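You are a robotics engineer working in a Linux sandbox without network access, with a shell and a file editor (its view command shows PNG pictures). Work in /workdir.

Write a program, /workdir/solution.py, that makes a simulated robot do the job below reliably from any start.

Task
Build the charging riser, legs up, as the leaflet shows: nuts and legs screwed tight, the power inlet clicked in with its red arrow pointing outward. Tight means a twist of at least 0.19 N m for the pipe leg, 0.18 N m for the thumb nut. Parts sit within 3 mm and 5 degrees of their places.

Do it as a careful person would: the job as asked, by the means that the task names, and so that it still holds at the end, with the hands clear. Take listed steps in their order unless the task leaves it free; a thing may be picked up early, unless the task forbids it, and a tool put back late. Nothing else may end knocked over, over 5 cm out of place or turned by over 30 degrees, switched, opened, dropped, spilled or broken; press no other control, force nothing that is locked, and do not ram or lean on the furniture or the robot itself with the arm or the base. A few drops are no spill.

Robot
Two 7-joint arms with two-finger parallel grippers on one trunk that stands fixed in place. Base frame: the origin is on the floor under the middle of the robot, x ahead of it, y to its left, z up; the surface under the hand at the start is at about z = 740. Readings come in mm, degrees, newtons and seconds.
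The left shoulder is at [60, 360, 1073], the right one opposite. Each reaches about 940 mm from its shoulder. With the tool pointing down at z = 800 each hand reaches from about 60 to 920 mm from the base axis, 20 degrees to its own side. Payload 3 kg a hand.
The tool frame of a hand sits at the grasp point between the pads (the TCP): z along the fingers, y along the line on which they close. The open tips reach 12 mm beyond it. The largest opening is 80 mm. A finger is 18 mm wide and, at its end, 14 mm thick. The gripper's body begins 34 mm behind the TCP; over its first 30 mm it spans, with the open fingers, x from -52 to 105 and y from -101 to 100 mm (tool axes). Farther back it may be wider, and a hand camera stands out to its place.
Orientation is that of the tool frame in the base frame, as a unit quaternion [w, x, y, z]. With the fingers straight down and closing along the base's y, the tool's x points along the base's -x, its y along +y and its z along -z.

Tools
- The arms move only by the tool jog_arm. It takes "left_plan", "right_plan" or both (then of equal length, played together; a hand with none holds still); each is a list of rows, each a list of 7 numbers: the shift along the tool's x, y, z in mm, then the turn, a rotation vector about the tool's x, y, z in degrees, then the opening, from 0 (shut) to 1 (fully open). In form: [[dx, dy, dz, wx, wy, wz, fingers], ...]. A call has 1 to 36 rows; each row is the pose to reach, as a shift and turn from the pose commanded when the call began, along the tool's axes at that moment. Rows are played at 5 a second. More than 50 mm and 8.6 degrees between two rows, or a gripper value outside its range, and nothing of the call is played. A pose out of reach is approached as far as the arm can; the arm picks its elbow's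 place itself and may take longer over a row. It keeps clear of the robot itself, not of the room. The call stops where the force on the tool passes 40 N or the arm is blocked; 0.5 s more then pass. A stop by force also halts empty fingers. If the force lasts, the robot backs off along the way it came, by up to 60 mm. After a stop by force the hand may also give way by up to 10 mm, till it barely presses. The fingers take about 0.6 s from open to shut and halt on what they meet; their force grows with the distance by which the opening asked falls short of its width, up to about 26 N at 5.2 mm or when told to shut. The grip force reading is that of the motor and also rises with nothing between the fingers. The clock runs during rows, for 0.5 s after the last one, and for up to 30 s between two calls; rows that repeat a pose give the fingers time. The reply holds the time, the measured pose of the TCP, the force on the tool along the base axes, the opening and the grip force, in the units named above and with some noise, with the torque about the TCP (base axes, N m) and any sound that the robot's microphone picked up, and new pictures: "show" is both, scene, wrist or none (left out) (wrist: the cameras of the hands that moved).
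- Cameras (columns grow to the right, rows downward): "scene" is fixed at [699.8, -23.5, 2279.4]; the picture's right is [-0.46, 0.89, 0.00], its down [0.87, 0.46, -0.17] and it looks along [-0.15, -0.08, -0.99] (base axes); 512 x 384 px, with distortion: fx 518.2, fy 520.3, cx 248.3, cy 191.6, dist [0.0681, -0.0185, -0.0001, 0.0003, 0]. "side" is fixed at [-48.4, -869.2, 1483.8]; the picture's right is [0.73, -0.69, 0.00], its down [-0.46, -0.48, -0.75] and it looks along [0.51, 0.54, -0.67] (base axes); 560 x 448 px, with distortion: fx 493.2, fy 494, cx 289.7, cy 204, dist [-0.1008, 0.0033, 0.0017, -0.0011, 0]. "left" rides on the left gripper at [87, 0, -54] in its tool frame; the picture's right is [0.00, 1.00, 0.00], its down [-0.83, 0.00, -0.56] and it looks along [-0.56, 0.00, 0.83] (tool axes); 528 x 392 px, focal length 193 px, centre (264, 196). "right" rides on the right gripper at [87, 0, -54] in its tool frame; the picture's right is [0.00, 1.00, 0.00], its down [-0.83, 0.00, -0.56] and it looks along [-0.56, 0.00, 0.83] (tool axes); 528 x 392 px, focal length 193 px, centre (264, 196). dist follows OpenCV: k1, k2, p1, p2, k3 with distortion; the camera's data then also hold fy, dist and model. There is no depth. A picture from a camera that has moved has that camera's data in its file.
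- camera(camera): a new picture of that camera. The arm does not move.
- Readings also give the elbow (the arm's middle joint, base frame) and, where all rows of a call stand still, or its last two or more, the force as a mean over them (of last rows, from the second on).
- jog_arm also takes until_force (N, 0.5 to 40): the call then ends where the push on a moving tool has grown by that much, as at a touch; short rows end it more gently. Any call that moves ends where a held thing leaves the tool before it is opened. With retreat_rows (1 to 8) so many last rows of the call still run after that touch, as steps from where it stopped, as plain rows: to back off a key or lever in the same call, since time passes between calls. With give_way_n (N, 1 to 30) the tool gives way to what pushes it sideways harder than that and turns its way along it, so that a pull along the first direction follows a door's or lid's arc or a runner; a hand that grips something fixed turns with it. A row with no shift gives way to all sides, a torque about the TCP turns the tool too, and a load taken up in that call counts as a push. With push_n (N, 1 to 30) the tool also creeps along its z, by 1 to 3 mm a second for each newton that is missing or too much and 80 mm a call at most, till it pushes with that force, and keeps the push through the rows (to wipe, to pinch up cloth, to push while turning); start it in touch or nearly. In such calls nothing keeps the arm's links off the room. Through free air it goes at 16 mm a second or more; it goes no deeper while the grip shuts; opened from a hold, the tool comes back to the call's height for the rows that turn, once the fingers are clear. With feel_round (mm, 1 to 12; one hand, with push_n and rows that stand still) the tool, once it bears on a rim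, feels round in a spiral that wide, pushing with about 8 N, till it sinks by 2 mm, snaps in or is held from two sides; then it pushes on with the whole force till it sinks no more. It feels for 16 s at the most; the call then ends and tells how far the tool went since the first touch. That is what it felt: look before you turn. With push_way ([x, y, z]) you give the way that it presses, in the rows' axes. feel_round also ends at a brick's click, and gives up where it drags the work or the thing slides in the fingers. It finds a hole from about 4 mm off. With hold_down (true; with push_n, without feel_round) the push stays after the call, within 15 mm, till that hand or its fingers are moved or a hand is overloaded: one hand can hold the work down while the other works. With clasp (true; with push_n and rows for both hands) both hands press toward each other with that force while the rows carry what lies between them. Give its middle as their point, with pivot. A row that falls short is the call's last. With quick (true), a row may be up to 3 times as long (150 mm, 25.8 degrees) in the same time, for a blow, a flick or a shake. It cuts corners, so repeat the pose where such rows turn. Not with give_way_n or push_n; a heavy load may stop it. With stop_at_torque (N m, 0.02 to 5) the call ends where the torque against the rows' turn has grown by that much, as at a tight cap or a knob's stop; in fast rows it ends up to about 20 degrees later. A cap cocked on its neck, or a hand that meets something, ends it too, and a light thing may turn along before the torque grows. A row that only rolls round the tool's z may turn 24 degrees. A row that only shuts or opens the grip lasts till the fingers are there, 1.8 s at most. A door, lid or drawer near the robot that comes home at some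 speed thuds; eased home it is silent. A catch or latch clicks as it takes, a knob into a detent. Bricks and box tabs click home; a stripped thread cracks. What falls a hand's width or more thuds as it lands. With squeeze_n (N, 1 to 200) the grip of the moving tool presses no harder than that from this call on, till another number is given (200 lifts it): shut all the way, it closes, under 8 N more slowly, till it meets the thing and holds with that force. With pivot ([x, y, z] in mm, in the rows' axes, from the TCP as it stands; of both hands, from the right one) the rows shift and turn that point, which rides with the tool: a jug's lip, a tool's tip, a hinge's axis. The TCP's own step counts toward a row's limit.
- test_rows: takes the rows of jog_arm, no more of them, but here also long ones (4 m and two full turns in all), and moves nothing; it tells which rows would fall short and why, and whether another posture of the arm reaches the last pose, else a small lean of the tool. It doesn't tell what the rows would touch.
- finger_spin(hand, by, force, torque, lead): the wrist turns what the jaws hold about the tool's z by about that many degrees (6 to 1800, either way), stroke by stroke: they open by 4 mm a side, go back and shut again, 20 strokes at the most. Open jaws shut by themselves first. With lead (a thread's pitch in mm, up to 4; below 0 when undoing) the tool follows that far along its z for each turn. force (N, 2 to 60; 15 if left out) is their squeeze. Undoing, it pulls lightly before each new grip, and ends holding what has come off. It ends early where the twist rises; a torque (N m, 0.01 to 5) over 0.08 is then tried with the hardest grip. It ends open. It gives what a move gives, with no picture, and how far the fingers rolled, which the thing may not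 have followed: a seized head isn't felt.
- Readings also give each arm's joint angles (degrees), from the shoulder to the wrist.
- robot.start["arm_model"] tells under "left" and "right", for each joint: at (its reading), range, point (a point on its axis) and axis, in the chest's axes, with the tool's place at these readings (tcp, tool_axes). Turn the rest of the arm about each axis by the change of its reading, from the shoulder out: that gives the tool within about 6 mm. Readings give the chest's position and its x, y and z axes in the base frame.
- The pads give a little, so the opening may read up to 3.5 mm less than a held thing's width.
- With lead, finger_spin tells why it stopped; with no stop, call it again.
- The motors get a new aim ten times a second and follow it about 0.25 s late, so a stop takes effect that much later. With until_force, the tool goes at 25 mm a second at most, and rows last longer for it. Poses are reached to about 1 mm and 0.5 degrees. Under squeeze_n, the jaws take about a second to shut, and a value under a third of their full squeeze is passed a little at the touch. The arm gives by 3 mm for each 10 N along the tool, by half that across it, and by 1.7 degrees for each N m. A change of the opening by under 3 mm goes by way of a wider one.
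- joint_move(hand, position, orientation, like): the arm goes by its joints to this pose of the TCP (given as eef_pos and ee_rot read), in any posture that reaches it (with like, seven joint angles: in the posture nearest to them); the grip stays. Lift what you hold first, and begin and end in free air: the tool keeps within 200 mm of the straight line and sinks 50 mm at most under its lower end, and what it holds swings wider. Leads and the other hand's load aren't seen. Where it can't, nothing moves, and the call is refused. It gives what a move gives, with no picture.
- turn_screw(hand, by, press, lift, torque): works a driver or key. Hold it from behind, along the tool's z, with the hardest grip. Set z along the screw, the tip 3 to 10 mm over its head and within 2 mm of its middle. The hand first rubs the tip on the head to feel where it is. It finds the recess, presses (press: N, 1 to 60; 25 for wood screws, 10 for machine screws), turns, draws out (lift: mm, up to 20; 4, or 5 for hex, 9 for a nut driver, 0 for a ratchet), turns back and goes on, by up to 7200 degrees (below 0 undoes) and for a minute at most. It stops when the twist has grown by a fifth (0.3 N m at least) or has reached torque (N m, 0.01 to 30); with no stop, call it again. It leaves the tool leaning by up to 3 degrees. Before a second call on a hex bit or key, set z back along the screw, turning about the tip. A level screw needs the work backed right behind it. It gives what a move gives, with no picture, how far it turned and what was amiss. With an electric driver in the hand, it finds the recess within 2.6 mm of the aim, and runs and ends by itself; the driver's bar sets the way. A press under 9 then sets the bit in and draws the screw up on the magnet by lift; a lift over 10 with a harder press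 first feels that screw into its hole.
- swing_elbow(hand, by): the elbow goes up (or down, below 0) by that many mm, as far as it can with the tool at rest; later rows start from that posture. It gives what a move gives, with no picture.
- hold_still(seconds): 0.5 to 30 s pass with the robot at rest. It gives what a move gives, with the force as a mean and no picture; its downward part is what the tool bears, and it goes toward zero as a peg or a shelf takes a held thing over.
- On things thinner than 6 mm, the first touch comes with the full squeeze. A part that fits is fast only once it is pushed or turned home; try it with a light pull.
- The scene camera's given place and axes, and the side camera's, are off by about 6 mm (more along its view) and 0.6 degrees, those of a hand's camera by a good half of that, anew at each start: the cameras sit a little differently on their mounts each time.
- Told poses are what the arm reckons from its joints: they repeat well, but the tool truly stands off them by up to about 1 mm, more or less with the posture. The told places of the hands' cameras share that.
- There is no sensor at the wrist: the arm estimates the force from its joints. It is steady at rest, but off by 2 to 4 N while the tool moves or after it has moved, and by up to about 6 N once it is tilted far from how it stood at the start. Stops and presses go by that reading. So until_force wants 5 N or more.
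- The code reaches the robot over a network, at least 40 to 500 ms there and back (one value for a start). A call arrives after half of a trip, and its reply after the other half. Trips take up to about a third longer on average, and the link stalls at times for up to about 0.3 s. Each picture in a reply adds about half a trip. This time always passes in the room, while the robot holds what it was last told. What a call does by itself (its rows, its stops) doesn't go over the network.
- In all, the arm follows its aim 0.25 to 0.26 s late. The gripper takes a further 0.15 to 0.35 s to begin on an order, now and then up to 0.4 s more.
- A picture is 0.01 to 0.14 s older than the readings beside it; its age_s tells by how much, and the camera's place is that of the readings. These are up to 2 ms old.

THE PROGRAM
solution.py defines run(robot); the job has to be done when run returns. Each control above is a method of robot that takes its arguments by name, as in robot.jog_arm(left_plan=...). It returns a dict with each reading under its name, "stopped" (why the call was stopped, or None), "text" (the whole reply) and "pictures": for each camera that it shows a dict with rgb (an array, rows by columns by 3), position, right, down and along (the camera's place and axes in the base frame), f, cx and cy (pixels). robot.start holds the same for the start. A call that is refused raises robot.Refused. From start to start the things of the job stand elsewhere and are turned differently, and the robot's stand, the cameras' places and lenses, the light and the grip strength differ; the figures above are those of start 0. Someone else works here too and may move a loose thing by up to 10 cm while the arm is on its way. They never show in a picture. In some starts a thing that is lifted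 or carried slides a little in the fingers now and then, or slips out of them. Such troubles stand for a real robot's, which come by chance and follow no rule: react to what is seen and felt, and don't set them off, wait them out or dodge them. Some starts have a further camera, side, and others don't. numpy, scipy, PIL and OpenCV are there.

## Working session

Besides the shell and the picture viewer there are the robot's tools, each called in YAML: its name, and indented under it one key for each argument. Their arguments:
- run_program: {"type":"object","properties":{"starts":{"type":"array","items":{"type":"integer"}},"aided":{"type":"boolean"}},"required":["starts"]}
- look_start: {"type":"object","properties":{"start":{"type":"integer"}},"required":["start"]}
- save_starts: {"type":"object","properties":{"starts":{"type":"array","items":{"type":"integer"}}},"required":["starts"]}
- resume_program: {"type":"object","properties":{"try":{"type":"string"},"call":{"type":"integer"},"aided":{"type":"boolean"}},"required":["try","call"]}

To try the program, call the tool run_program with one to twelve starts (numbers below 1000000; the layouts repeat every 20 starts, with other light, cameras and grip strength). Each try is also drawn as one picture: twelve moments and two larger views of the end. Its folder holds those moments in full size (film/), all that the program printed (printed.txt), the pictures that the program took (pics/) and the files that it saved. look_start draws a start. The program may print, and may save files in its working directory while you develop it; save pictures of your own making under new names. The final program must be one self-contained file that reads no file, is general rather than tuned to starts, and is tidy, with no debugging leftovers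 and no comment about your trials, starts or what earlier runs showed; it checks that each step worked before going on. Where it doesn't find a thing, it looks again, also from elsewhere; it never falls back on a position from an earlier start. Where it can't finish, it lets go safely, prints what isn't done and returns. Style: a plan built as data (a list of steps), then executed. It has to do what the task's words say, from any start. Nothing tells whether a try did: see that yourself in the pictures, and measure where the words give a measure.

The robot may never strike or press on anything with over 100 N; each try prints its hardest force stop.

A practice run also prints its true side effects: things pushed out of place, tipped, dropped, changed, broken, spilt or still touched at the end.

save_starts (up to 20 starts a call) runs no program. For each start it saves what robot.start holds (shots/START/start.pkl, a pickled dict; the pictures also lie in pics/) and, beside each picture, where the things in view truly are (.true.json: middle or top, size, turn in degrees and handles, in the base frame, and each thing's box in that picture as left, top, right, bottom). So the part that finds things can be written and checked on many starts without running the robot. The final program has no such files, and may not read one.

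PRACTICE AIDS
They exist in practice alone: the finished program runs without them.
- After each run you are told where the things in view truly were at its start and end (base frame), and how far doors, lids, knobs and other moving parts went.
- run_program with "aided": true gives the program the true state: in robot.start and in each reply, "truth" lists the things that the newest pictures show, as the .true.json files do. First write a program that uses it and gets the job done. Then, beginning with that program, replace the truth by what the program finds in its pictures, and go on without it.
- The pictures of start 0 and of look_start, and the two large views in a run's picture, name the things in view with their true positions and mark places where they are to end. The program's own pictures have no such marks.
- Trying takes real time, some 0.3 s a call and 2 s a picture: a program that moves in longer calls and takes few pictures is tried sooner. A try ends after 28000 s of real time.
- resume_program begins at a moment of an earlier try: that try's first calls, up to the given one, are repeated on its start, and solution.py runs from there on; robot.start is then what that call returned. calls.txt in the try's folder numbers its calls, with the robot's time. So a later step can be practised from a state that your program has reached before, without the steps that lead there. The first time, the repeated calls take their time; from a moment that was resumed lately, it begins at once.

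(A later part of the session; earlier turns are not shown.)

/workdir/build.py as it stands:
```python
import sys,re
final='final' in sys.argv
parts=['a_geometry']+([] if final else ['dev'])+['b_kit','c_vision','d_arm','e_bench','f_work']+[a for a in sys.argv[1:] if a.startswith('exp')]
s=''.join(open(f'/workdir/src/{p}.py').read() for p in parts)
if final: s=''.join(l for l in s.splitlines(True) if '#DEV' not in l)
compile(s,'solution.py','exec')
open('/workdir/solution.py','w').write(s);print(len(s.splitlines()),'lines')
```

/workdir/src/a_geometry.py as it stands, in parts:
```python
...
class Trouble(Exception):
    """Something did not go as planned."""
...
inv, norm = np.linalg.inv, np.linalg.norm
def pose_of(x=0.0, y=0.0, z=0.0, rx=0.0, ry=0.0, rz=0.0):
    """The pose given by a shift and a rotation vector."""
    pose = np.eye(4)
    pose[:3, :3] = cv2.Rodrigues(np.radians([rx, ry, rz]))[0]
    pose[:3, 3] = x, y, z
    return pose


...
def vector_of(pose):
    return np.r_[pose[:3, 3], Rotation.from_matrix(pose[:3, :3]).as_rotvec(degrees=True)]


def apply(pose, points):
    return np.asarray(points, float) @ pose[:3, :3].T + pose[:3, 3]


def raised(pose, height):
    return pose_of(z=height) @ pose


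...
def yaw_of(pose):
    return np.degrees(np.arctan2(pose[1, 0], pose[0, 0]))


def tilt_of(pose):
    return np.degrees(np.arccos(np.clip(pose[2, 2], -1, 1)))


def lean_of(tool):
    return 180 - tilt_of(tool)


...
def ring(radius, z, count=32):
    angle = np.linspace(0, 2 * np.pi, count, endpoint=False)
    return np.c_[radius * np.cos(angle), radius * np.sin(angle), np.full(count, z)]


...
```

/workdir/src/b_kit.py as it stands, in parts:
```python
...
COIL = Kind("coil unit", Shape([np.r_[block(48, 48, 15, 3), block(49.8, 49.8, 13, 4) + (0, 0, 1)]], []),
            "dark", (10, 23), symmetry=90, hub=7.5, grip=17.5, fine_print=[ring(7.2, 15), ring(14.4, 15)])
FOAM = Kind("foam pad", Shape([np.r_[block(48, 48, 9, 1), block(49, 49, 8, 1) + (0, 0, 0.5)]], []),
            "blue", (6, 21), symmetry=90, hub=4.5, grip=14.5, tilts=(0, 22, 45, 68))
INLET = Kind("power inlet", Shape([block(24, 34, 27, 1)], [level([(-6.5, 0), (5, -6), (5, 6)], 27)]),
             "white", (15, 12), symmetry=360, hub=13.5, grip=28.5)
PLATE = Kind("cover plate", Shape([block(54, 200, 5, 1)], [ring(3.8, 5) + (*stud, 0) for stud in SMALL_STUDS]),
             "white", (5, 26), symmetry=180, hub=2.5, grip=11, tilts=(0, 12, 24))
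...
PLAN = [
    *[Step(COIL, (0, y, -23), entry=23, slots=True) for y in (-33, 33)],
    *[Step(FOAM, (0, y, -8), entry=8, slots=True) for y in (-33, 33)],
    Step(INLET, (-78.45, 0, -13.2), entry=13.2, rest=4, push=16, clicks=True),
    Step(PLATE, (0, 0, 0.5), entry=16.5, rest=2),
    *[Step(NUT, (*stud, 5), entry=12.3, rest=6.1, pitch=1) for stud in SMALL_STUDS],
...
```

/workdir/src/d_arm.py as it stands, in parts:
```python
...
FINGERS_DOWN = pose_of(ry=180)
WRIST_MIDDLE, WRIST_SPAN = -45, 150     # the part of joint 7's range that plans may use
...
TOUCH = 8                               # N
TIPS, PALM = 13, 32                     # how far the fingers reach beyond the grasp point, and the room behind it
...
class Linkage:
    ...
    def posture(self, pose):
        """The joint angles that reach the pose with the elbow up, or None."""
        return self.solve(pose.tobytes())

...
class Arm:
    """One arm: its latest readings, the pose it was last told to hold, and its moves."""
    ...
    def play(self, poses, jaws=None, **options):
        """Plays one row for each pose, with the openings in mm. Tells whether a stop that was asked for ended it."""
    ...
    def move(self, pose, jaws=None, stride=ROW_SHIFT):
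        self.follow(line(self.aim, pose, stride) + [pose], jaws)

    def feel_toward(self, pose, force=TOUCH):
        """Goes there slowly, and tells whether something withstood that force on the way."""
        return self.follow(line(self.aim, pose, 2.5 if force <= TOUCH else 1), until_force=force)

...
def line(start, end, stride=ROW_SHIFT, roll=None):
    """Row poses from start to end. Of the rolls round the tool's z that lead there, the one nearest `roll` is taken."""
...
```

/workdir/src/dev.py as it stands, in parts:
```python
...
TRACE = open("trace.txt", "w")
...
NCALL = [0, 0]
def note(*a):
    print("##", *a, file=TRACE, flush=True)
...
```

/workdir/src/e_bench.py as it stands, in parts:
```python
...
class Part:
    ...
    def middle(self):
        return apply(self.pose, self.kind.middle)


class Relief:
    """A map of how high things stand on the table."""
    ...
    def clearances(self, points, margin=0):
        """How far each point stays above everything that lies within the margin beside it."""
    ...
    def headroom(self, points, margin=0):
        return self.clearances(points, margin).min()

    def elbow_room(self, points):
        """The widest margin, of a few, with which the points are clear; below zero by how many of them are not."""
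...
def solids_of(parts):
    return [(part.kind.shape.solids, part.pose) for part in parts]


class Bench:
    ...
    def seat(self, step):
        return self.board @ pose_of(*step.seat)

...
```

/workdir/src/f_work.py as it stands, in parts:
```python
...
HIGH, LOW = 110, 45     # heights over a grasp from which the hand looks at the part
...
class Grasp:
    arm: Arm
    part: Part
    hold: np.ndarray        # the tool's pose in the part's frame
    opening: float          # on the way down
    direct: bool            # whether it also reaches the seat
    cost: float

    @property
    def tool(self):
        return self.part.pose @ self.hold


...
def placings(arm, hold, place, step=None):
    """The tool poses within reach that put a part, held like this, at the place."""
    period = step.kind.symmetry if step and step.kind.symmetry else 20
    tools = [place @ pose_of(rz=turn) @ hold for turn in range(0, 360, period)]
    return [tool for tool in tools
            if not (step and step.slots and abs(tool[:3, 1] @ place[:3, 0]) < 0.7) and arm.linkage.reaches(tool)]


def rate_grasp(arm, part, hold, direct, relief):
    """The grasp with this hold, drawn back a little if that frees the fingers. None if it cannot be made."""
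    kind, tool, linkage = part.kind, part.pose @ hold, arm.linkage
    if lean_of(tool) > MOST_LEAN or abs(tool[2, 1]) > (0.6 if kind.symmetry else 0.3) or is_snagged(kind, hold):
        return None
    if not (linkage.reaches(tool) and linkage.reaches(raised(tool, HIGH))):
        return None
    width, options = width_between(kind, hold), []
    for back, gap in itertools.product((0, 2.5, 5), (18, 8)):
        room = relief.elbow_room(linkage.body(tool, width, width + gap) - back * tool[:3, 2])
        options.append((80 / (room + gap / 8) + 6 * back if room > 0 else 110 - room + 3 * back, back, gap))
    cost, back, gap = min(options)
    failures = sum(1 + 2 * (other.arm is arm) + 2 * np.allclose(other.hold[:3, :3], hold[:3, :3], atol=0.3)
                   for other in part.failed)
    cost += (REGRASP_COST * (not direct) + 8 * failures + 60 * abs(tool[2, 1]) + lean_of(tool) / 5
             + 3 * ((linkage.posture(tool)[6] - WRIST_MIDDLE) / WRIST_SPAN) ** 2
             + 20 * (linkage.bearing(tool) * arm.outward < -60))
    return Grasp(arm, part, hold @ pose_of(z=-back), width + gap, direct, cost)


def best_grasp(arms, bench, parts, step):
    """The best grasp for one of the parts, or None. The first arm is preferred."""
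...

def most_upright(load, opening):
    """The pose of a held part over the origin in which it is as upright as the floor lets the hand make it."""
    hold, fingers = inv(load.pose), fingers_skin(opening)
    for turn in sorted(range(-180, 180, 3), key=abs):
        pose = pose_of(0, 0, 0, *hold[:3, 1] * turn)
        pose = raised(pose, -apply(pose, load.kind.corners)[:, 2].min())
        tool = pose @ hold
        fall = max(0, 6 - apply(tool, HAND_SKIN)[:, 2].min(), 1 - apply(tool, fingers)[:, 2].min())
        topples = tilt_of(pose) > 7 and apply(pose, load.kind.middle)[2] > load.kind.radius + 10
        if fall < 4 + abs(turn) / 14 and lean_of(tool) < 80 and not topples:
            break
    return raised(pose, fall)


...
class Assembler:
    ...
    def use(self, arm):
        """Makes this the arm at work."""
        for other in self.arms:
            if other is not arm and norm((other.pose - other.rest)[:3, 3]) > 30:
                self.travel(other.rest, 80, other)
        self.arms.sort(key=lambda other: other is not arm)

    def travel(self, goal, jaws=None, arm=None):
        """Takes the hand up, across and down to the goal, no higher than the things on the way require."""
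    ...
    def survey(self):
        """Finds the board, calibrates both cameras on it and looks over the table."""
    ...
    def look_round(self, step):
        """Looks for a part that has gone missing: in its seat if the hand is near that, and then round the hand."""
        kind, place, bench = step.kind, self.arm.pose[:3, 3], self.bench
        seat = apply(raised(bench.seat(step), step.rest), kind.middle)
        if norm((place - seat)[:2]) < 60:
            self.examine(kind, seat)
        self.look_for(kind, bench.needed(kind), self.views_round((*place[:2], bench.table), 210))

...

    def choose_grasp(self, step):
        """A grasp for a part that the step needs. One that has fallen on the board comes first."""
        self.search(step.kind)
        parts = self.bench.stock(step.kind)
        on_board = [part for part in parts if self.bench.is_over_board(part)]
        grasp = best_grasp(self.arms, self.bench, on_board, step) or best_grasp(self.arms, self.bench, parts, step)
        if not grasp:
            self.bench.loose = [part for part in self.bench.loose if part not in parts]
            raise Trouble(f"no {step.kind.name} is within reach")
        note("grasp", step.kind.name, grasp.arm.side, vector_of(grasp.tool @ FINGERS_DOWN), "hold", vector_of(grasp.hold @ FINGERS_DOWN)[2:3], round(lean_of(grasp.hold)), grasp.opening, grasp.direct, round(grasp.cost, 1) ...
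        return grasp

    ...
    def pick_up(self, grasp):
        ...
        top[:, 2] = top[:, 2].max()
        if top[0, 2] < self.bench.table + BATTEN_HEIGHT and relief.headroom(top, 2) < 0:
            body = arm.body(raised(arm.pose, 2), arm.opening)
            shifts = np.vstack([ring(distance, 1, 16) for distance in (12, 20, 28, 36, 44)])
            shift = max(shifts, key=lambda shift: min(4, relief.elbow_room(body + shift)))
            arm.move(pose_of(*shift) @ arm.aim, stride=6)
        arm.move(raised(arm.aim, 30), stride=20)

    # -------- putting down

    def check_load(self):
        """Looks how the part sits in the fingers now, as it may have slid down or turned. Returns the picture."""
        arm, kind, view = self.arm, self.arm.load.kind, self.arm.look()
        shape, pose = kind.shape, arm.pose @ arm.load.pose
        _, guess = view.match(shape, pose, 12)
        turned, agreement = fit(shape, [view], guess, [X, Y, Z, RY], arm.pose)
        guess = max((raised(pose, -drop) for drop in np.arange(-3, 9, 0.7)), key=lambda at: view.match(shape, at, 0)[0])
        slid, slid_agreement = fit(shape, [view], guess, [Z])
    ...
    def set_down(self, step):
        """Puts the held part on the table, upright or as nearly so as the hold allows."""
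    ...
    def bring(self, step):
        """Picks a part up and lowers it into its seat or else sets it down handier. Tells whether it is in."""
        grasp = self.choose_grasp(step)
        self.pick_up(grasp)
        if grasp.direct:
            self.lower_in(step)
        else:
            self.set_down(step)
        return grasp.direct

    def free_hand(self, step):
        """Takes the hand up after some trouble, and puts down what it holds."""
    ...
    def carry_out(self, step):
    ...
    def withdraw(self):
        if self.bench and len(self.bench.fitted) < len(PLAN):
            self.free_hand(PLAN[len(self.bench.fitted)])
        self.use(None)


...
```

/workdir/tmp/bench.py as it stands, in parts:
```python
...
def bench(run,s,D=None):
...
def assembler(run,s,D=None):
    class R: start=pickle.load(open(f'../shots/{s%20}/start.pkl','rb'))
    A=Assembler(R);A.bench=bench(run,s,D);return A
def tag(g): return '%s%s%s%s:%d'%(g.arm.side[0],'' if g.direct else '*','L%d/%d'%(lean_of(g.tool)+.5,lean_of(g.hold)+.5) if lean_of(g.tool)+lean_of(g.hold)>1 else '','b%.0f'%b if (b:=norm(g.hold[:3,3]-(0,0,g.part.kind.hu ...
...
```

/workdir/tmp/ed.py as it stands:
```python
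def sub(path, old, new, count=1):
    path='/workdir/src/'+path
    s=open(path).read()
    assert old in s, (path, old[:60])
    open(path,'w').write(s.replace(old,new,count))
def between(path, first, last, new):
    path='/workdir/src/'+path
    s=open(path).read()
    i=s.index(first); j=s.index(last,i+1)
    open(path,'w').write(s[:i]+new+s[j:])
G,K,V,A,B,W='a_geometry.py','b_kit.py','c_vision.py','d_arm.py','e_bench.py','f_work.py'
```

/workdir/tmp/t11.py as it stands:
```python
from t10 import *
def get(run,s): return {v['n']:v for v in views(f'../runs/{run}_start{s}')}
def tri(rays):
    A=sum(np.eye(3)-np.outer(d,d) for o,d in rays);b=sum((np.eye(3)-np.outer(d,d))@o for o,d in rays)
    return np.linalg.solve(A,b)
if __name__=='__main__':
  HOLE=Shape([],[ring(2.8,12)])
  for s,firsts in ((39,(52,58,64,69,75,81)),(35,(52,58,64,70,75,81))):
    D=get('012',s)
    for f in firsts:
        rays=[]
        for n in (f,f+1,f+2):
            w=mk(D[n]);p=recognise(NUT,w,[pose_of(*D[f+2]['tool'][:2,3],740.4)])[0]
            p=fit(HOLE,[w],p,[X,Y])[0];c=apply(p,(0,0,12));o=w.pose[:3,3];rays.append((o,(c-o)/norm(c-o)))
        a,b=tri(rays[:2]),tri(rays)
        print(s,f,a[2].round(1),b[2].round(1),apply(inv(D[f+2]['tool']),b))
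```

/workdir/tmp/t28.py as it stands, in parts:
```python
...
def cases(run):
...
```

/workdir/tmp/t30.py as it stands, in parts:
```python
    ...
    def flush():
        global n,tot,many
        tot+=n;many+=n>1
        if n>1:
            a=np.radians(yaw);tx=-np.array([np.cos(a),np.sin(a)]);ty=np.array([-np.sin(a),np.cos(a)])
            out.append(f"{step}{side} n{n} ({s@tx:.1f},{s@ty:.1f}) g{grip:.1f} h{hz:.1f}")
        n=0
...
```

```bash
cd /workdir/tmp && cat > e3.py <<'EOF'
from ed import *
sub(W,'''    direct: bool            # whether it also reaches the seat
''','''    direct: bool            # whether it also reaches the seat
    cramped: bool           # whether something seems to be in the way of the hand
''')
sub(W,'''110 - room + 3 * back, back, gap))
    cost, back, gap = min(options)''','''110 - room + 3 * back, back, gap, room))
    cost, back, gap, room = min(options)''')
sub(W,"width + gap, direct, cost)","width + gap, direct, room < 0, cost)")
sub(W,'''def most_upright(load, opening):''','''def way_out(arms, bench, part, step):
    """The shift along the floor after which a flat part lies level and is easiest to take, or None."""
    relief, flat, options = bench.relief(), pose_of(*part.middle[:2], rz=yaw_of(part.pose)), []
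    sole, heights = apply(flat, part.kind.skin * (1, 1, 0)), apply(part.pose, part.kind.skin)[:, 2]
    for way in ring(1, 0, 4) @ flat[:3, :3].T:
        front = sole @ way > (sole @ way).max() - 2
        for shift in np.outer(range(8, 90, 8), way):
            floors = -relief.clearances(sole + shift)
            if -relief.headroom(sole[front] + shift, 4) > heights[front].min() + 3:
                break
            props = cv2.convexHull(np.float32(sole[floors > floors.max() - 2, :2]))
            if cv2.pointPolygonTest(props, part.middle[:2].tolist(), True) > 10:
                grasp = best_grasp(arms, bench, [Part(part.kind, pose_of(*shift[:2], floors.max()) @ flat)], step)
                options += [(grasp.cost + norm(shift) / 10, shift)] if grasp and not grasp.cramped else []
    return min(options, key=lambda option: option[0])[1] if options else None


def most_upright(load, opening):''')
sub(W,'''    # -------- putting down
''','''    def drag_out(self, grasp, step):
        """Drags a flat part into the open with the fingertips on its top, and tells whether there was a way to."""
        arm, part = grasp.arm, grasp.part
        self.bench.loose.remove(part)
        shift = way_out(self.arms, self.bench, part, step)
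        self.bench.loose.append(part)
        note("drag", shift)  #DEV
        if shift is None:
            return False
        self.use(arm)
        self.travel(grasp.tool @ pose_of(z=-25), 0)
        part.pose, part.doubtful = pose_of(*shift / 2) @ part.pose, True
        arm.feel_toward(grasp.tool @ pose_of(z=5))
        arm.play(line(arm.aim, pose_of(*shift) @ arm.aim, 3), push_n=TOUCH)
        arm.move(raised(arm.aim, LOW), stride=20)
        self.look_round(step)
        return True

    # -------- putting down
''')
sub(W,'''        grasp = self.choose_grasp(step)
        self.pick_up(grasp)
''','''        grasp = self.choose_grasp(step)
        is_flat = step.kind.symmetry and lean_of(grasp.hold) < 30
        if grasp.cramped and len(grasp.part.failed) % 2 and is_flat and self.drag_out(grasp, step):
            return False
        self.pick_up(grasp)
''')
EOF
python e3.py; cat > t36.py <<'EOF'
from bench import *
def go(run,s,cases):
    A=assembler(run,s);b=A.bench
    b.loose=[p for p in b.loose if p.kind not in (COIL,FOAM,INLET,PLATE)];b.fitted=[Part(s.kind,b.seat(s)) for s in PLAN[:5]]
    st=PLAN[5];print('battens',vector_of(inv(b.board)@b.battens))
    for p in cases(b):
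        t=time.time();g=best_grasp(A.arms,b,[Part(PLATE,p)],st);w=way_out(A.arms,b,Part(PLATE,p),st)
        print(vector_of(inv(b.board)@p).round(),round(tilt_of(p)),g and tag(g),w if w is None else (w@b.board[:3,:3]).round(),'%.1fs'%(time.time()-t))
def c1(b):
    yield pose_of(559.53,-89.74,780.79,-31.01,6.69,152.66)
    for y in (-60,0):
      for r in (-38,-23,23,38):
        p=b.board@pose_of(np.sign(r)*(14 if abs(r)<30 else 0),y,0,ry=r);yield raised(p,b.board[2,3]-apply(p,PLATE.corners)[:,2].min())
    yield b.board@pose_of(45,0,0)
go('023',65,c1)
def c2(b):
    yield pose_of(517.5,-318.5,752.1,21.2,-1.2,0)@pose_of(rz=90-6.5)@pose_of(z=-2.5)
go('019',41,c2)
def c3(b):
    yield pose_of(618,-229,765,33,4.7,0)@pose_of(rz=91)@pose_of(z=-2.5)
go('019',50,c3)
EOF
python t36.py
```

```text
battens [  14.94 -302.99  -18.      0.      0.     89.9 ]
[-11. -59.  10. -32.   5. 159.] 23 lL23/0b5:172 [-15.   5.   0.] 0.4s
[  0. -60.  17.  -0. -38.  -0.] 38 None [ -0. -64.   0.] 0.1s
[-14. -60.  11.  -0. -23.  -0.] 23 lL23/0b5:171 None 0.2s
[ 14. -60.  11.   0.  23.  -0.] 23 lL23/0b5:171 None 0.2s
[  0. -60.  17.   0.  38.  -0.] 38 None None 0.0s
[ -0.   0.  17.  -0. -38.  -0.] 38 None [40. -0.  0.] 0.5s
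[-14.   0.  11.  -0. -23.  -0.] 23 lL23/0b5:171 [48. -0.  0.] 0.6s
[14.  0. 11.  0. 23. -0.] 23 lL23/0b5:171 [16.  0.  0.] 0.7s
[-0.  0. 17.  0. 38. -0.] 38 None [ 0. 24.  0.] 0.5s
[45.  0.  0.  0.  0.  0.] 0 lb5:33 [-8.  0.  0.] 0.8s
battens [  15.41 -302.82  -18.      0.      0.     90.01]
[  18. -236.  -21.   18.  -16.   89.] 21 rL21/0b5:205 None 0.2s
battens [  14.67 -302.42  -18.      0.      0.     89.98]
[  16. -245.   -9.   31.  -21.   94.] 33 rL33/0b2:170 None 0.2s
```

```bash
cd /workdir/tmp && cat > e4.py <<'EOF'
from ed import *
between(W,"def way_out(","def most_upright(",'''def way_out(arms, bench, part, step):
    """The shift along the floor after which a flat part lies level and is easiest to take, or None."""
    relief, points, options = bench.relief(), apply(part.pose, part.kind.skin), []
    is_prop = Relief(bench.table, solids_of([part])).heights > bench.table
    obstacles = bench.relief()
    obstacles.heights[is_prop] = bench.table
    for way in ring(1, 0, 16):
        for shift in np.outer(range(16, 90, 12), way):
            if obstacles.headroom(points + shift, 2) < -3:
                break
            floors = points[:, 2] - relief.clearances(points + shift, 4)
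            if floors.max() < np.median(floors) + 2:
                lying = pose_of(*(part.middle + shift)[:2], floors.max(), rz=yaw_of(part.pose))
                grasp = best_grasp(arms, bench, [Part(part.kind, lying)], step)
                options += [(grasp.cost + norm(shift) / 10, shift)] if grasp and not grasp.cramped else []
    return min(options, key=lambda option: option[0])[1] if options else None


''')
between(W,"    def drag_out(","    # -------- putting down",'')
sub(W,'''        is_flat = step.kind.symmetry and lean_of(grasp.hold) < 30
        if grasp.cramped and len(grasp.part.failed) % 2 and is_flat and self.drag_out(grasp, step):
            return False
''','')
sub(W,'''    def choose_grasp(self, step):''','''    def drag_out(self, part, step):
        """Drags a flat part into the open with the fingertips on its top, and tells whether there was a way to."""
        bench, top = self.bench, pose_of(*apply(part.pose, 2 * part.kind.middle))
        bench.loose.remove(part)
        shift, relief = way_out(self.arms, bench, part, step), bench.relief()
        bench.loose.append(part)
        note("drag", shift)  #DEV
        hands = [(arm, tool) for arm in self.arms for tool in placings(arm, raised(FINGERS_DOWN, TIPS), top)]
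        if shift is None or not hands:
            return False

        def worth(hand):
            arm, tool = hand
            body = arm.body(tool, 0)
            return relief.elbow_room(np.r_[body, body + shift]) - abs(arm.linkage.posture(tool)[6] - WRIST_MIDDLE) / 99

        arm, tool = max(hands, key=worth)
        self.use(arm)
        self.travel(raised(tool, 25), 0)
        part.pose, part.doubtful = pose_of(*shift / 2) @ part.pose, True
        arm.feel_toward(raised(tool, -10))
        arm.play(line(arm.aim, pose_of(*shift) @ arm.aim, 3), push_n=TOUCH)
        return True

    def choose_grasp(self, step):''')
sub(W,'''        if not grasp:
            self.bench.loose =''','''        part = grasp.part if grasp else parts[0]
        if step.kind.symmetry and tilt_of(part.pose) < 50 and (not grasp or (grasp.cramped and len(part.failed) % 2)):
            part.failed += part.failed[-1:]     # grasping and dragging take turns
            if self.drag_out(part, step):
                raise Trouble(f"the {step.kind.name} had to be dragged into the open")
        if not grasp:
            self.bench.loose =''')
EOF
python e4.py; python t36.py; cd ..; python tmp/lint.py long
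```

```text
battens [  14.94 -302.99  -18.      0.      0.     89.9 ]
[-11. -59.  10. -32.   5. 159.] 23 lL23/0b5:172 [67. 36.  0.] 1.0s
[  0. -60.  17.  -0. -38.  -0.] 38 None [35. 19.  0.] 0.8s
[-14. -60.  11.  -0. -23.  -0.] 23 lL23/0b5:171 [56. 31.  0.] 0.5s
[ 14. -60.  11.   0.  23.  -0.] 23 lL23/0b5:171 [25. 13.  0.] 0.9s
[  0. -60.  17.   0.  38.  -0.] 38 None [35. 19.  0.] 0.6s
[ -0.   0.  17.  -0. -38.  -0.] 38 None [ 31. -25.   0.] 1.1s
[-14.   0.  11.  -0. -23.  -0.] 23 lL23/0b5:171 [ 50. -15.   0.] 0.8s
[14.  0. 11.  0. 23. -0.] 23 lL23/0b5:171 [ 22. -18.   0.] 1.6s
[-0.  0. 17.  0. 38. -0.] 38 None [ 31. -25.   0.] 1.6s
[45.  0.  0.  0.  0.  0.] 0 lb5:33 [-10. -12.   0.] 1.8s
battens [  15.41 -302.82  -18.      0.      0.     90.01]
[  18. -236.  -21.   18.  -16.   89.] 21 rL21/0b5:205 None 0.2s
battens [  14.67 -302.42  -18.      0.      0.     89.98]
[  16. -245.   -9.   31.  -21.   94.] 33 rL33/0b2:170 [-4. 40.  0.] 1.2s
unused resumed
unused run
unused time
long 126 380 extra = [l.replace("the commanded pose now lies on the row's
long 127 182 args = {("n" if k.endswith("plan") else k): (len(v) if k.end
long 129 363 print(NCALL[0], reply["time_s"], arm.side[0], control[:3], "
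long 135 271 pickle.dump(dict(n=NCALL[1], call=NCALL[0], why=why, side=ar
long 141 1469 robot.start["arm_model"] = {'left': {'at': [29.81, -5.07, 4.
long 506 217 note("identify", *["t%.0f %.1f %.2f;" % (tilt_of(s[1]), s[0]
long 1295 178 note("parts", *[f"\n   {p.kind.name} {vector_of(p.pose)[[0, 
long 1350 227 note("grasp", step.kind.name, grasp.arm.side, vector_of(gras
long 1393 138 note("gripped", vector_of(arm.load.pose @ grasp.hold), round
long 1418 257 note("load", vector_of(inv(arm.pose) @ turned @ inv(arm.load
long 1447 134 note("set down", vector_of(target), "tilt", round(tilt_of(ta
long 1489 166 note("touch gap", round(self.gap(step), 1), "rest", step.res
long 1587 188 note("seated?", vector_of(inv(seat) @ pose)[[0, 1, 5]], roun
```

```bash
cd /workdir && cat > src/exp10.py <<'EOF'


_play = Arm.play
COUNT = [None]
def play(self, poses, jaws=None, **options):
    if self.load and COUNT[0] is not None and not options:
        k = COUNT[0]
        COUNT[0] -= len(poses)
        if k < len(poses):
            COUNT[0], self.load = None, None
            poses = poses[:k + 3]
            _play(self, poses, [0] * k + [self.opening + 10] * (len(poses) - k))
            note("DROP", vector_of(self.pose @ FINGERS_DOWN))
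            raise Trouble("dropped on purpose")
    return _play(self, poses, jaws, **options)
Arm.play = play
_print = print
def run(robot):
    global print
    A = Assembler(robot)
    A.survey()
    b = A.bench
    print = lambda *a, **k: _print(*a, **k) if k else None
    rng = np.random.default_rng(int(abs(A.arms[0].camera.table_colour.sum()) * 100))
    out = []
    for n, step in enumerate(PLAN[:5]):
        note("STEP", n, step.kind.name, step.seat)
        COUNT[0] = int(rng.integers(3, 13)) if n == 1 else None
        c = NCALL[0]
        try:
            A.carry_out(step)
            if n == 1: out.append(f"coil:{NCALL[0] - c}")
        except Stuck as e:
            out.append(f"STUCK {e}"); A.free_hand(step); b.fitted.append(Part(step.kind, b.seat(step)))
    step, t0 = PLAN[5], time.time()
    for k in rng.permutation([int(rng.integers(2, 14)), int(rng.integers(14, 17)), int(rng.integers(17, 19)), int(rng.integers(19, 21)), int(rng.integers(21, 25))]):
        note("STEP", 5, step.kind.name, step.seat)
        COUNT[0], c = int(k), NCALL[0]
        try:
            A.carry_out(step)
            out.append(f"{k}:{NCALL[0] - c}")
            if time.time() - t0 > 2400: break
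            COUNT[0] = None
            note("STEP", 6, step.kind.name, step.seat)
            b.loose.append(b.fitted.pop())
            try:
                A.pick_up(A.choose_grasp(step)); A.set_down(step)
            except Trouble as e:
                out.append(f"({e})"); A.free_hand(step); A.look_round(step)
        except Exception as e:
            import traceback; traceback.print_exc(file=TRACE); TRACE.flush()
            out.append(f"{k}:STUCK {e}")
            break
    _print(*out)
    A.withdraw()
EOF
python build.py exp10
```

```text
1795 lines
```

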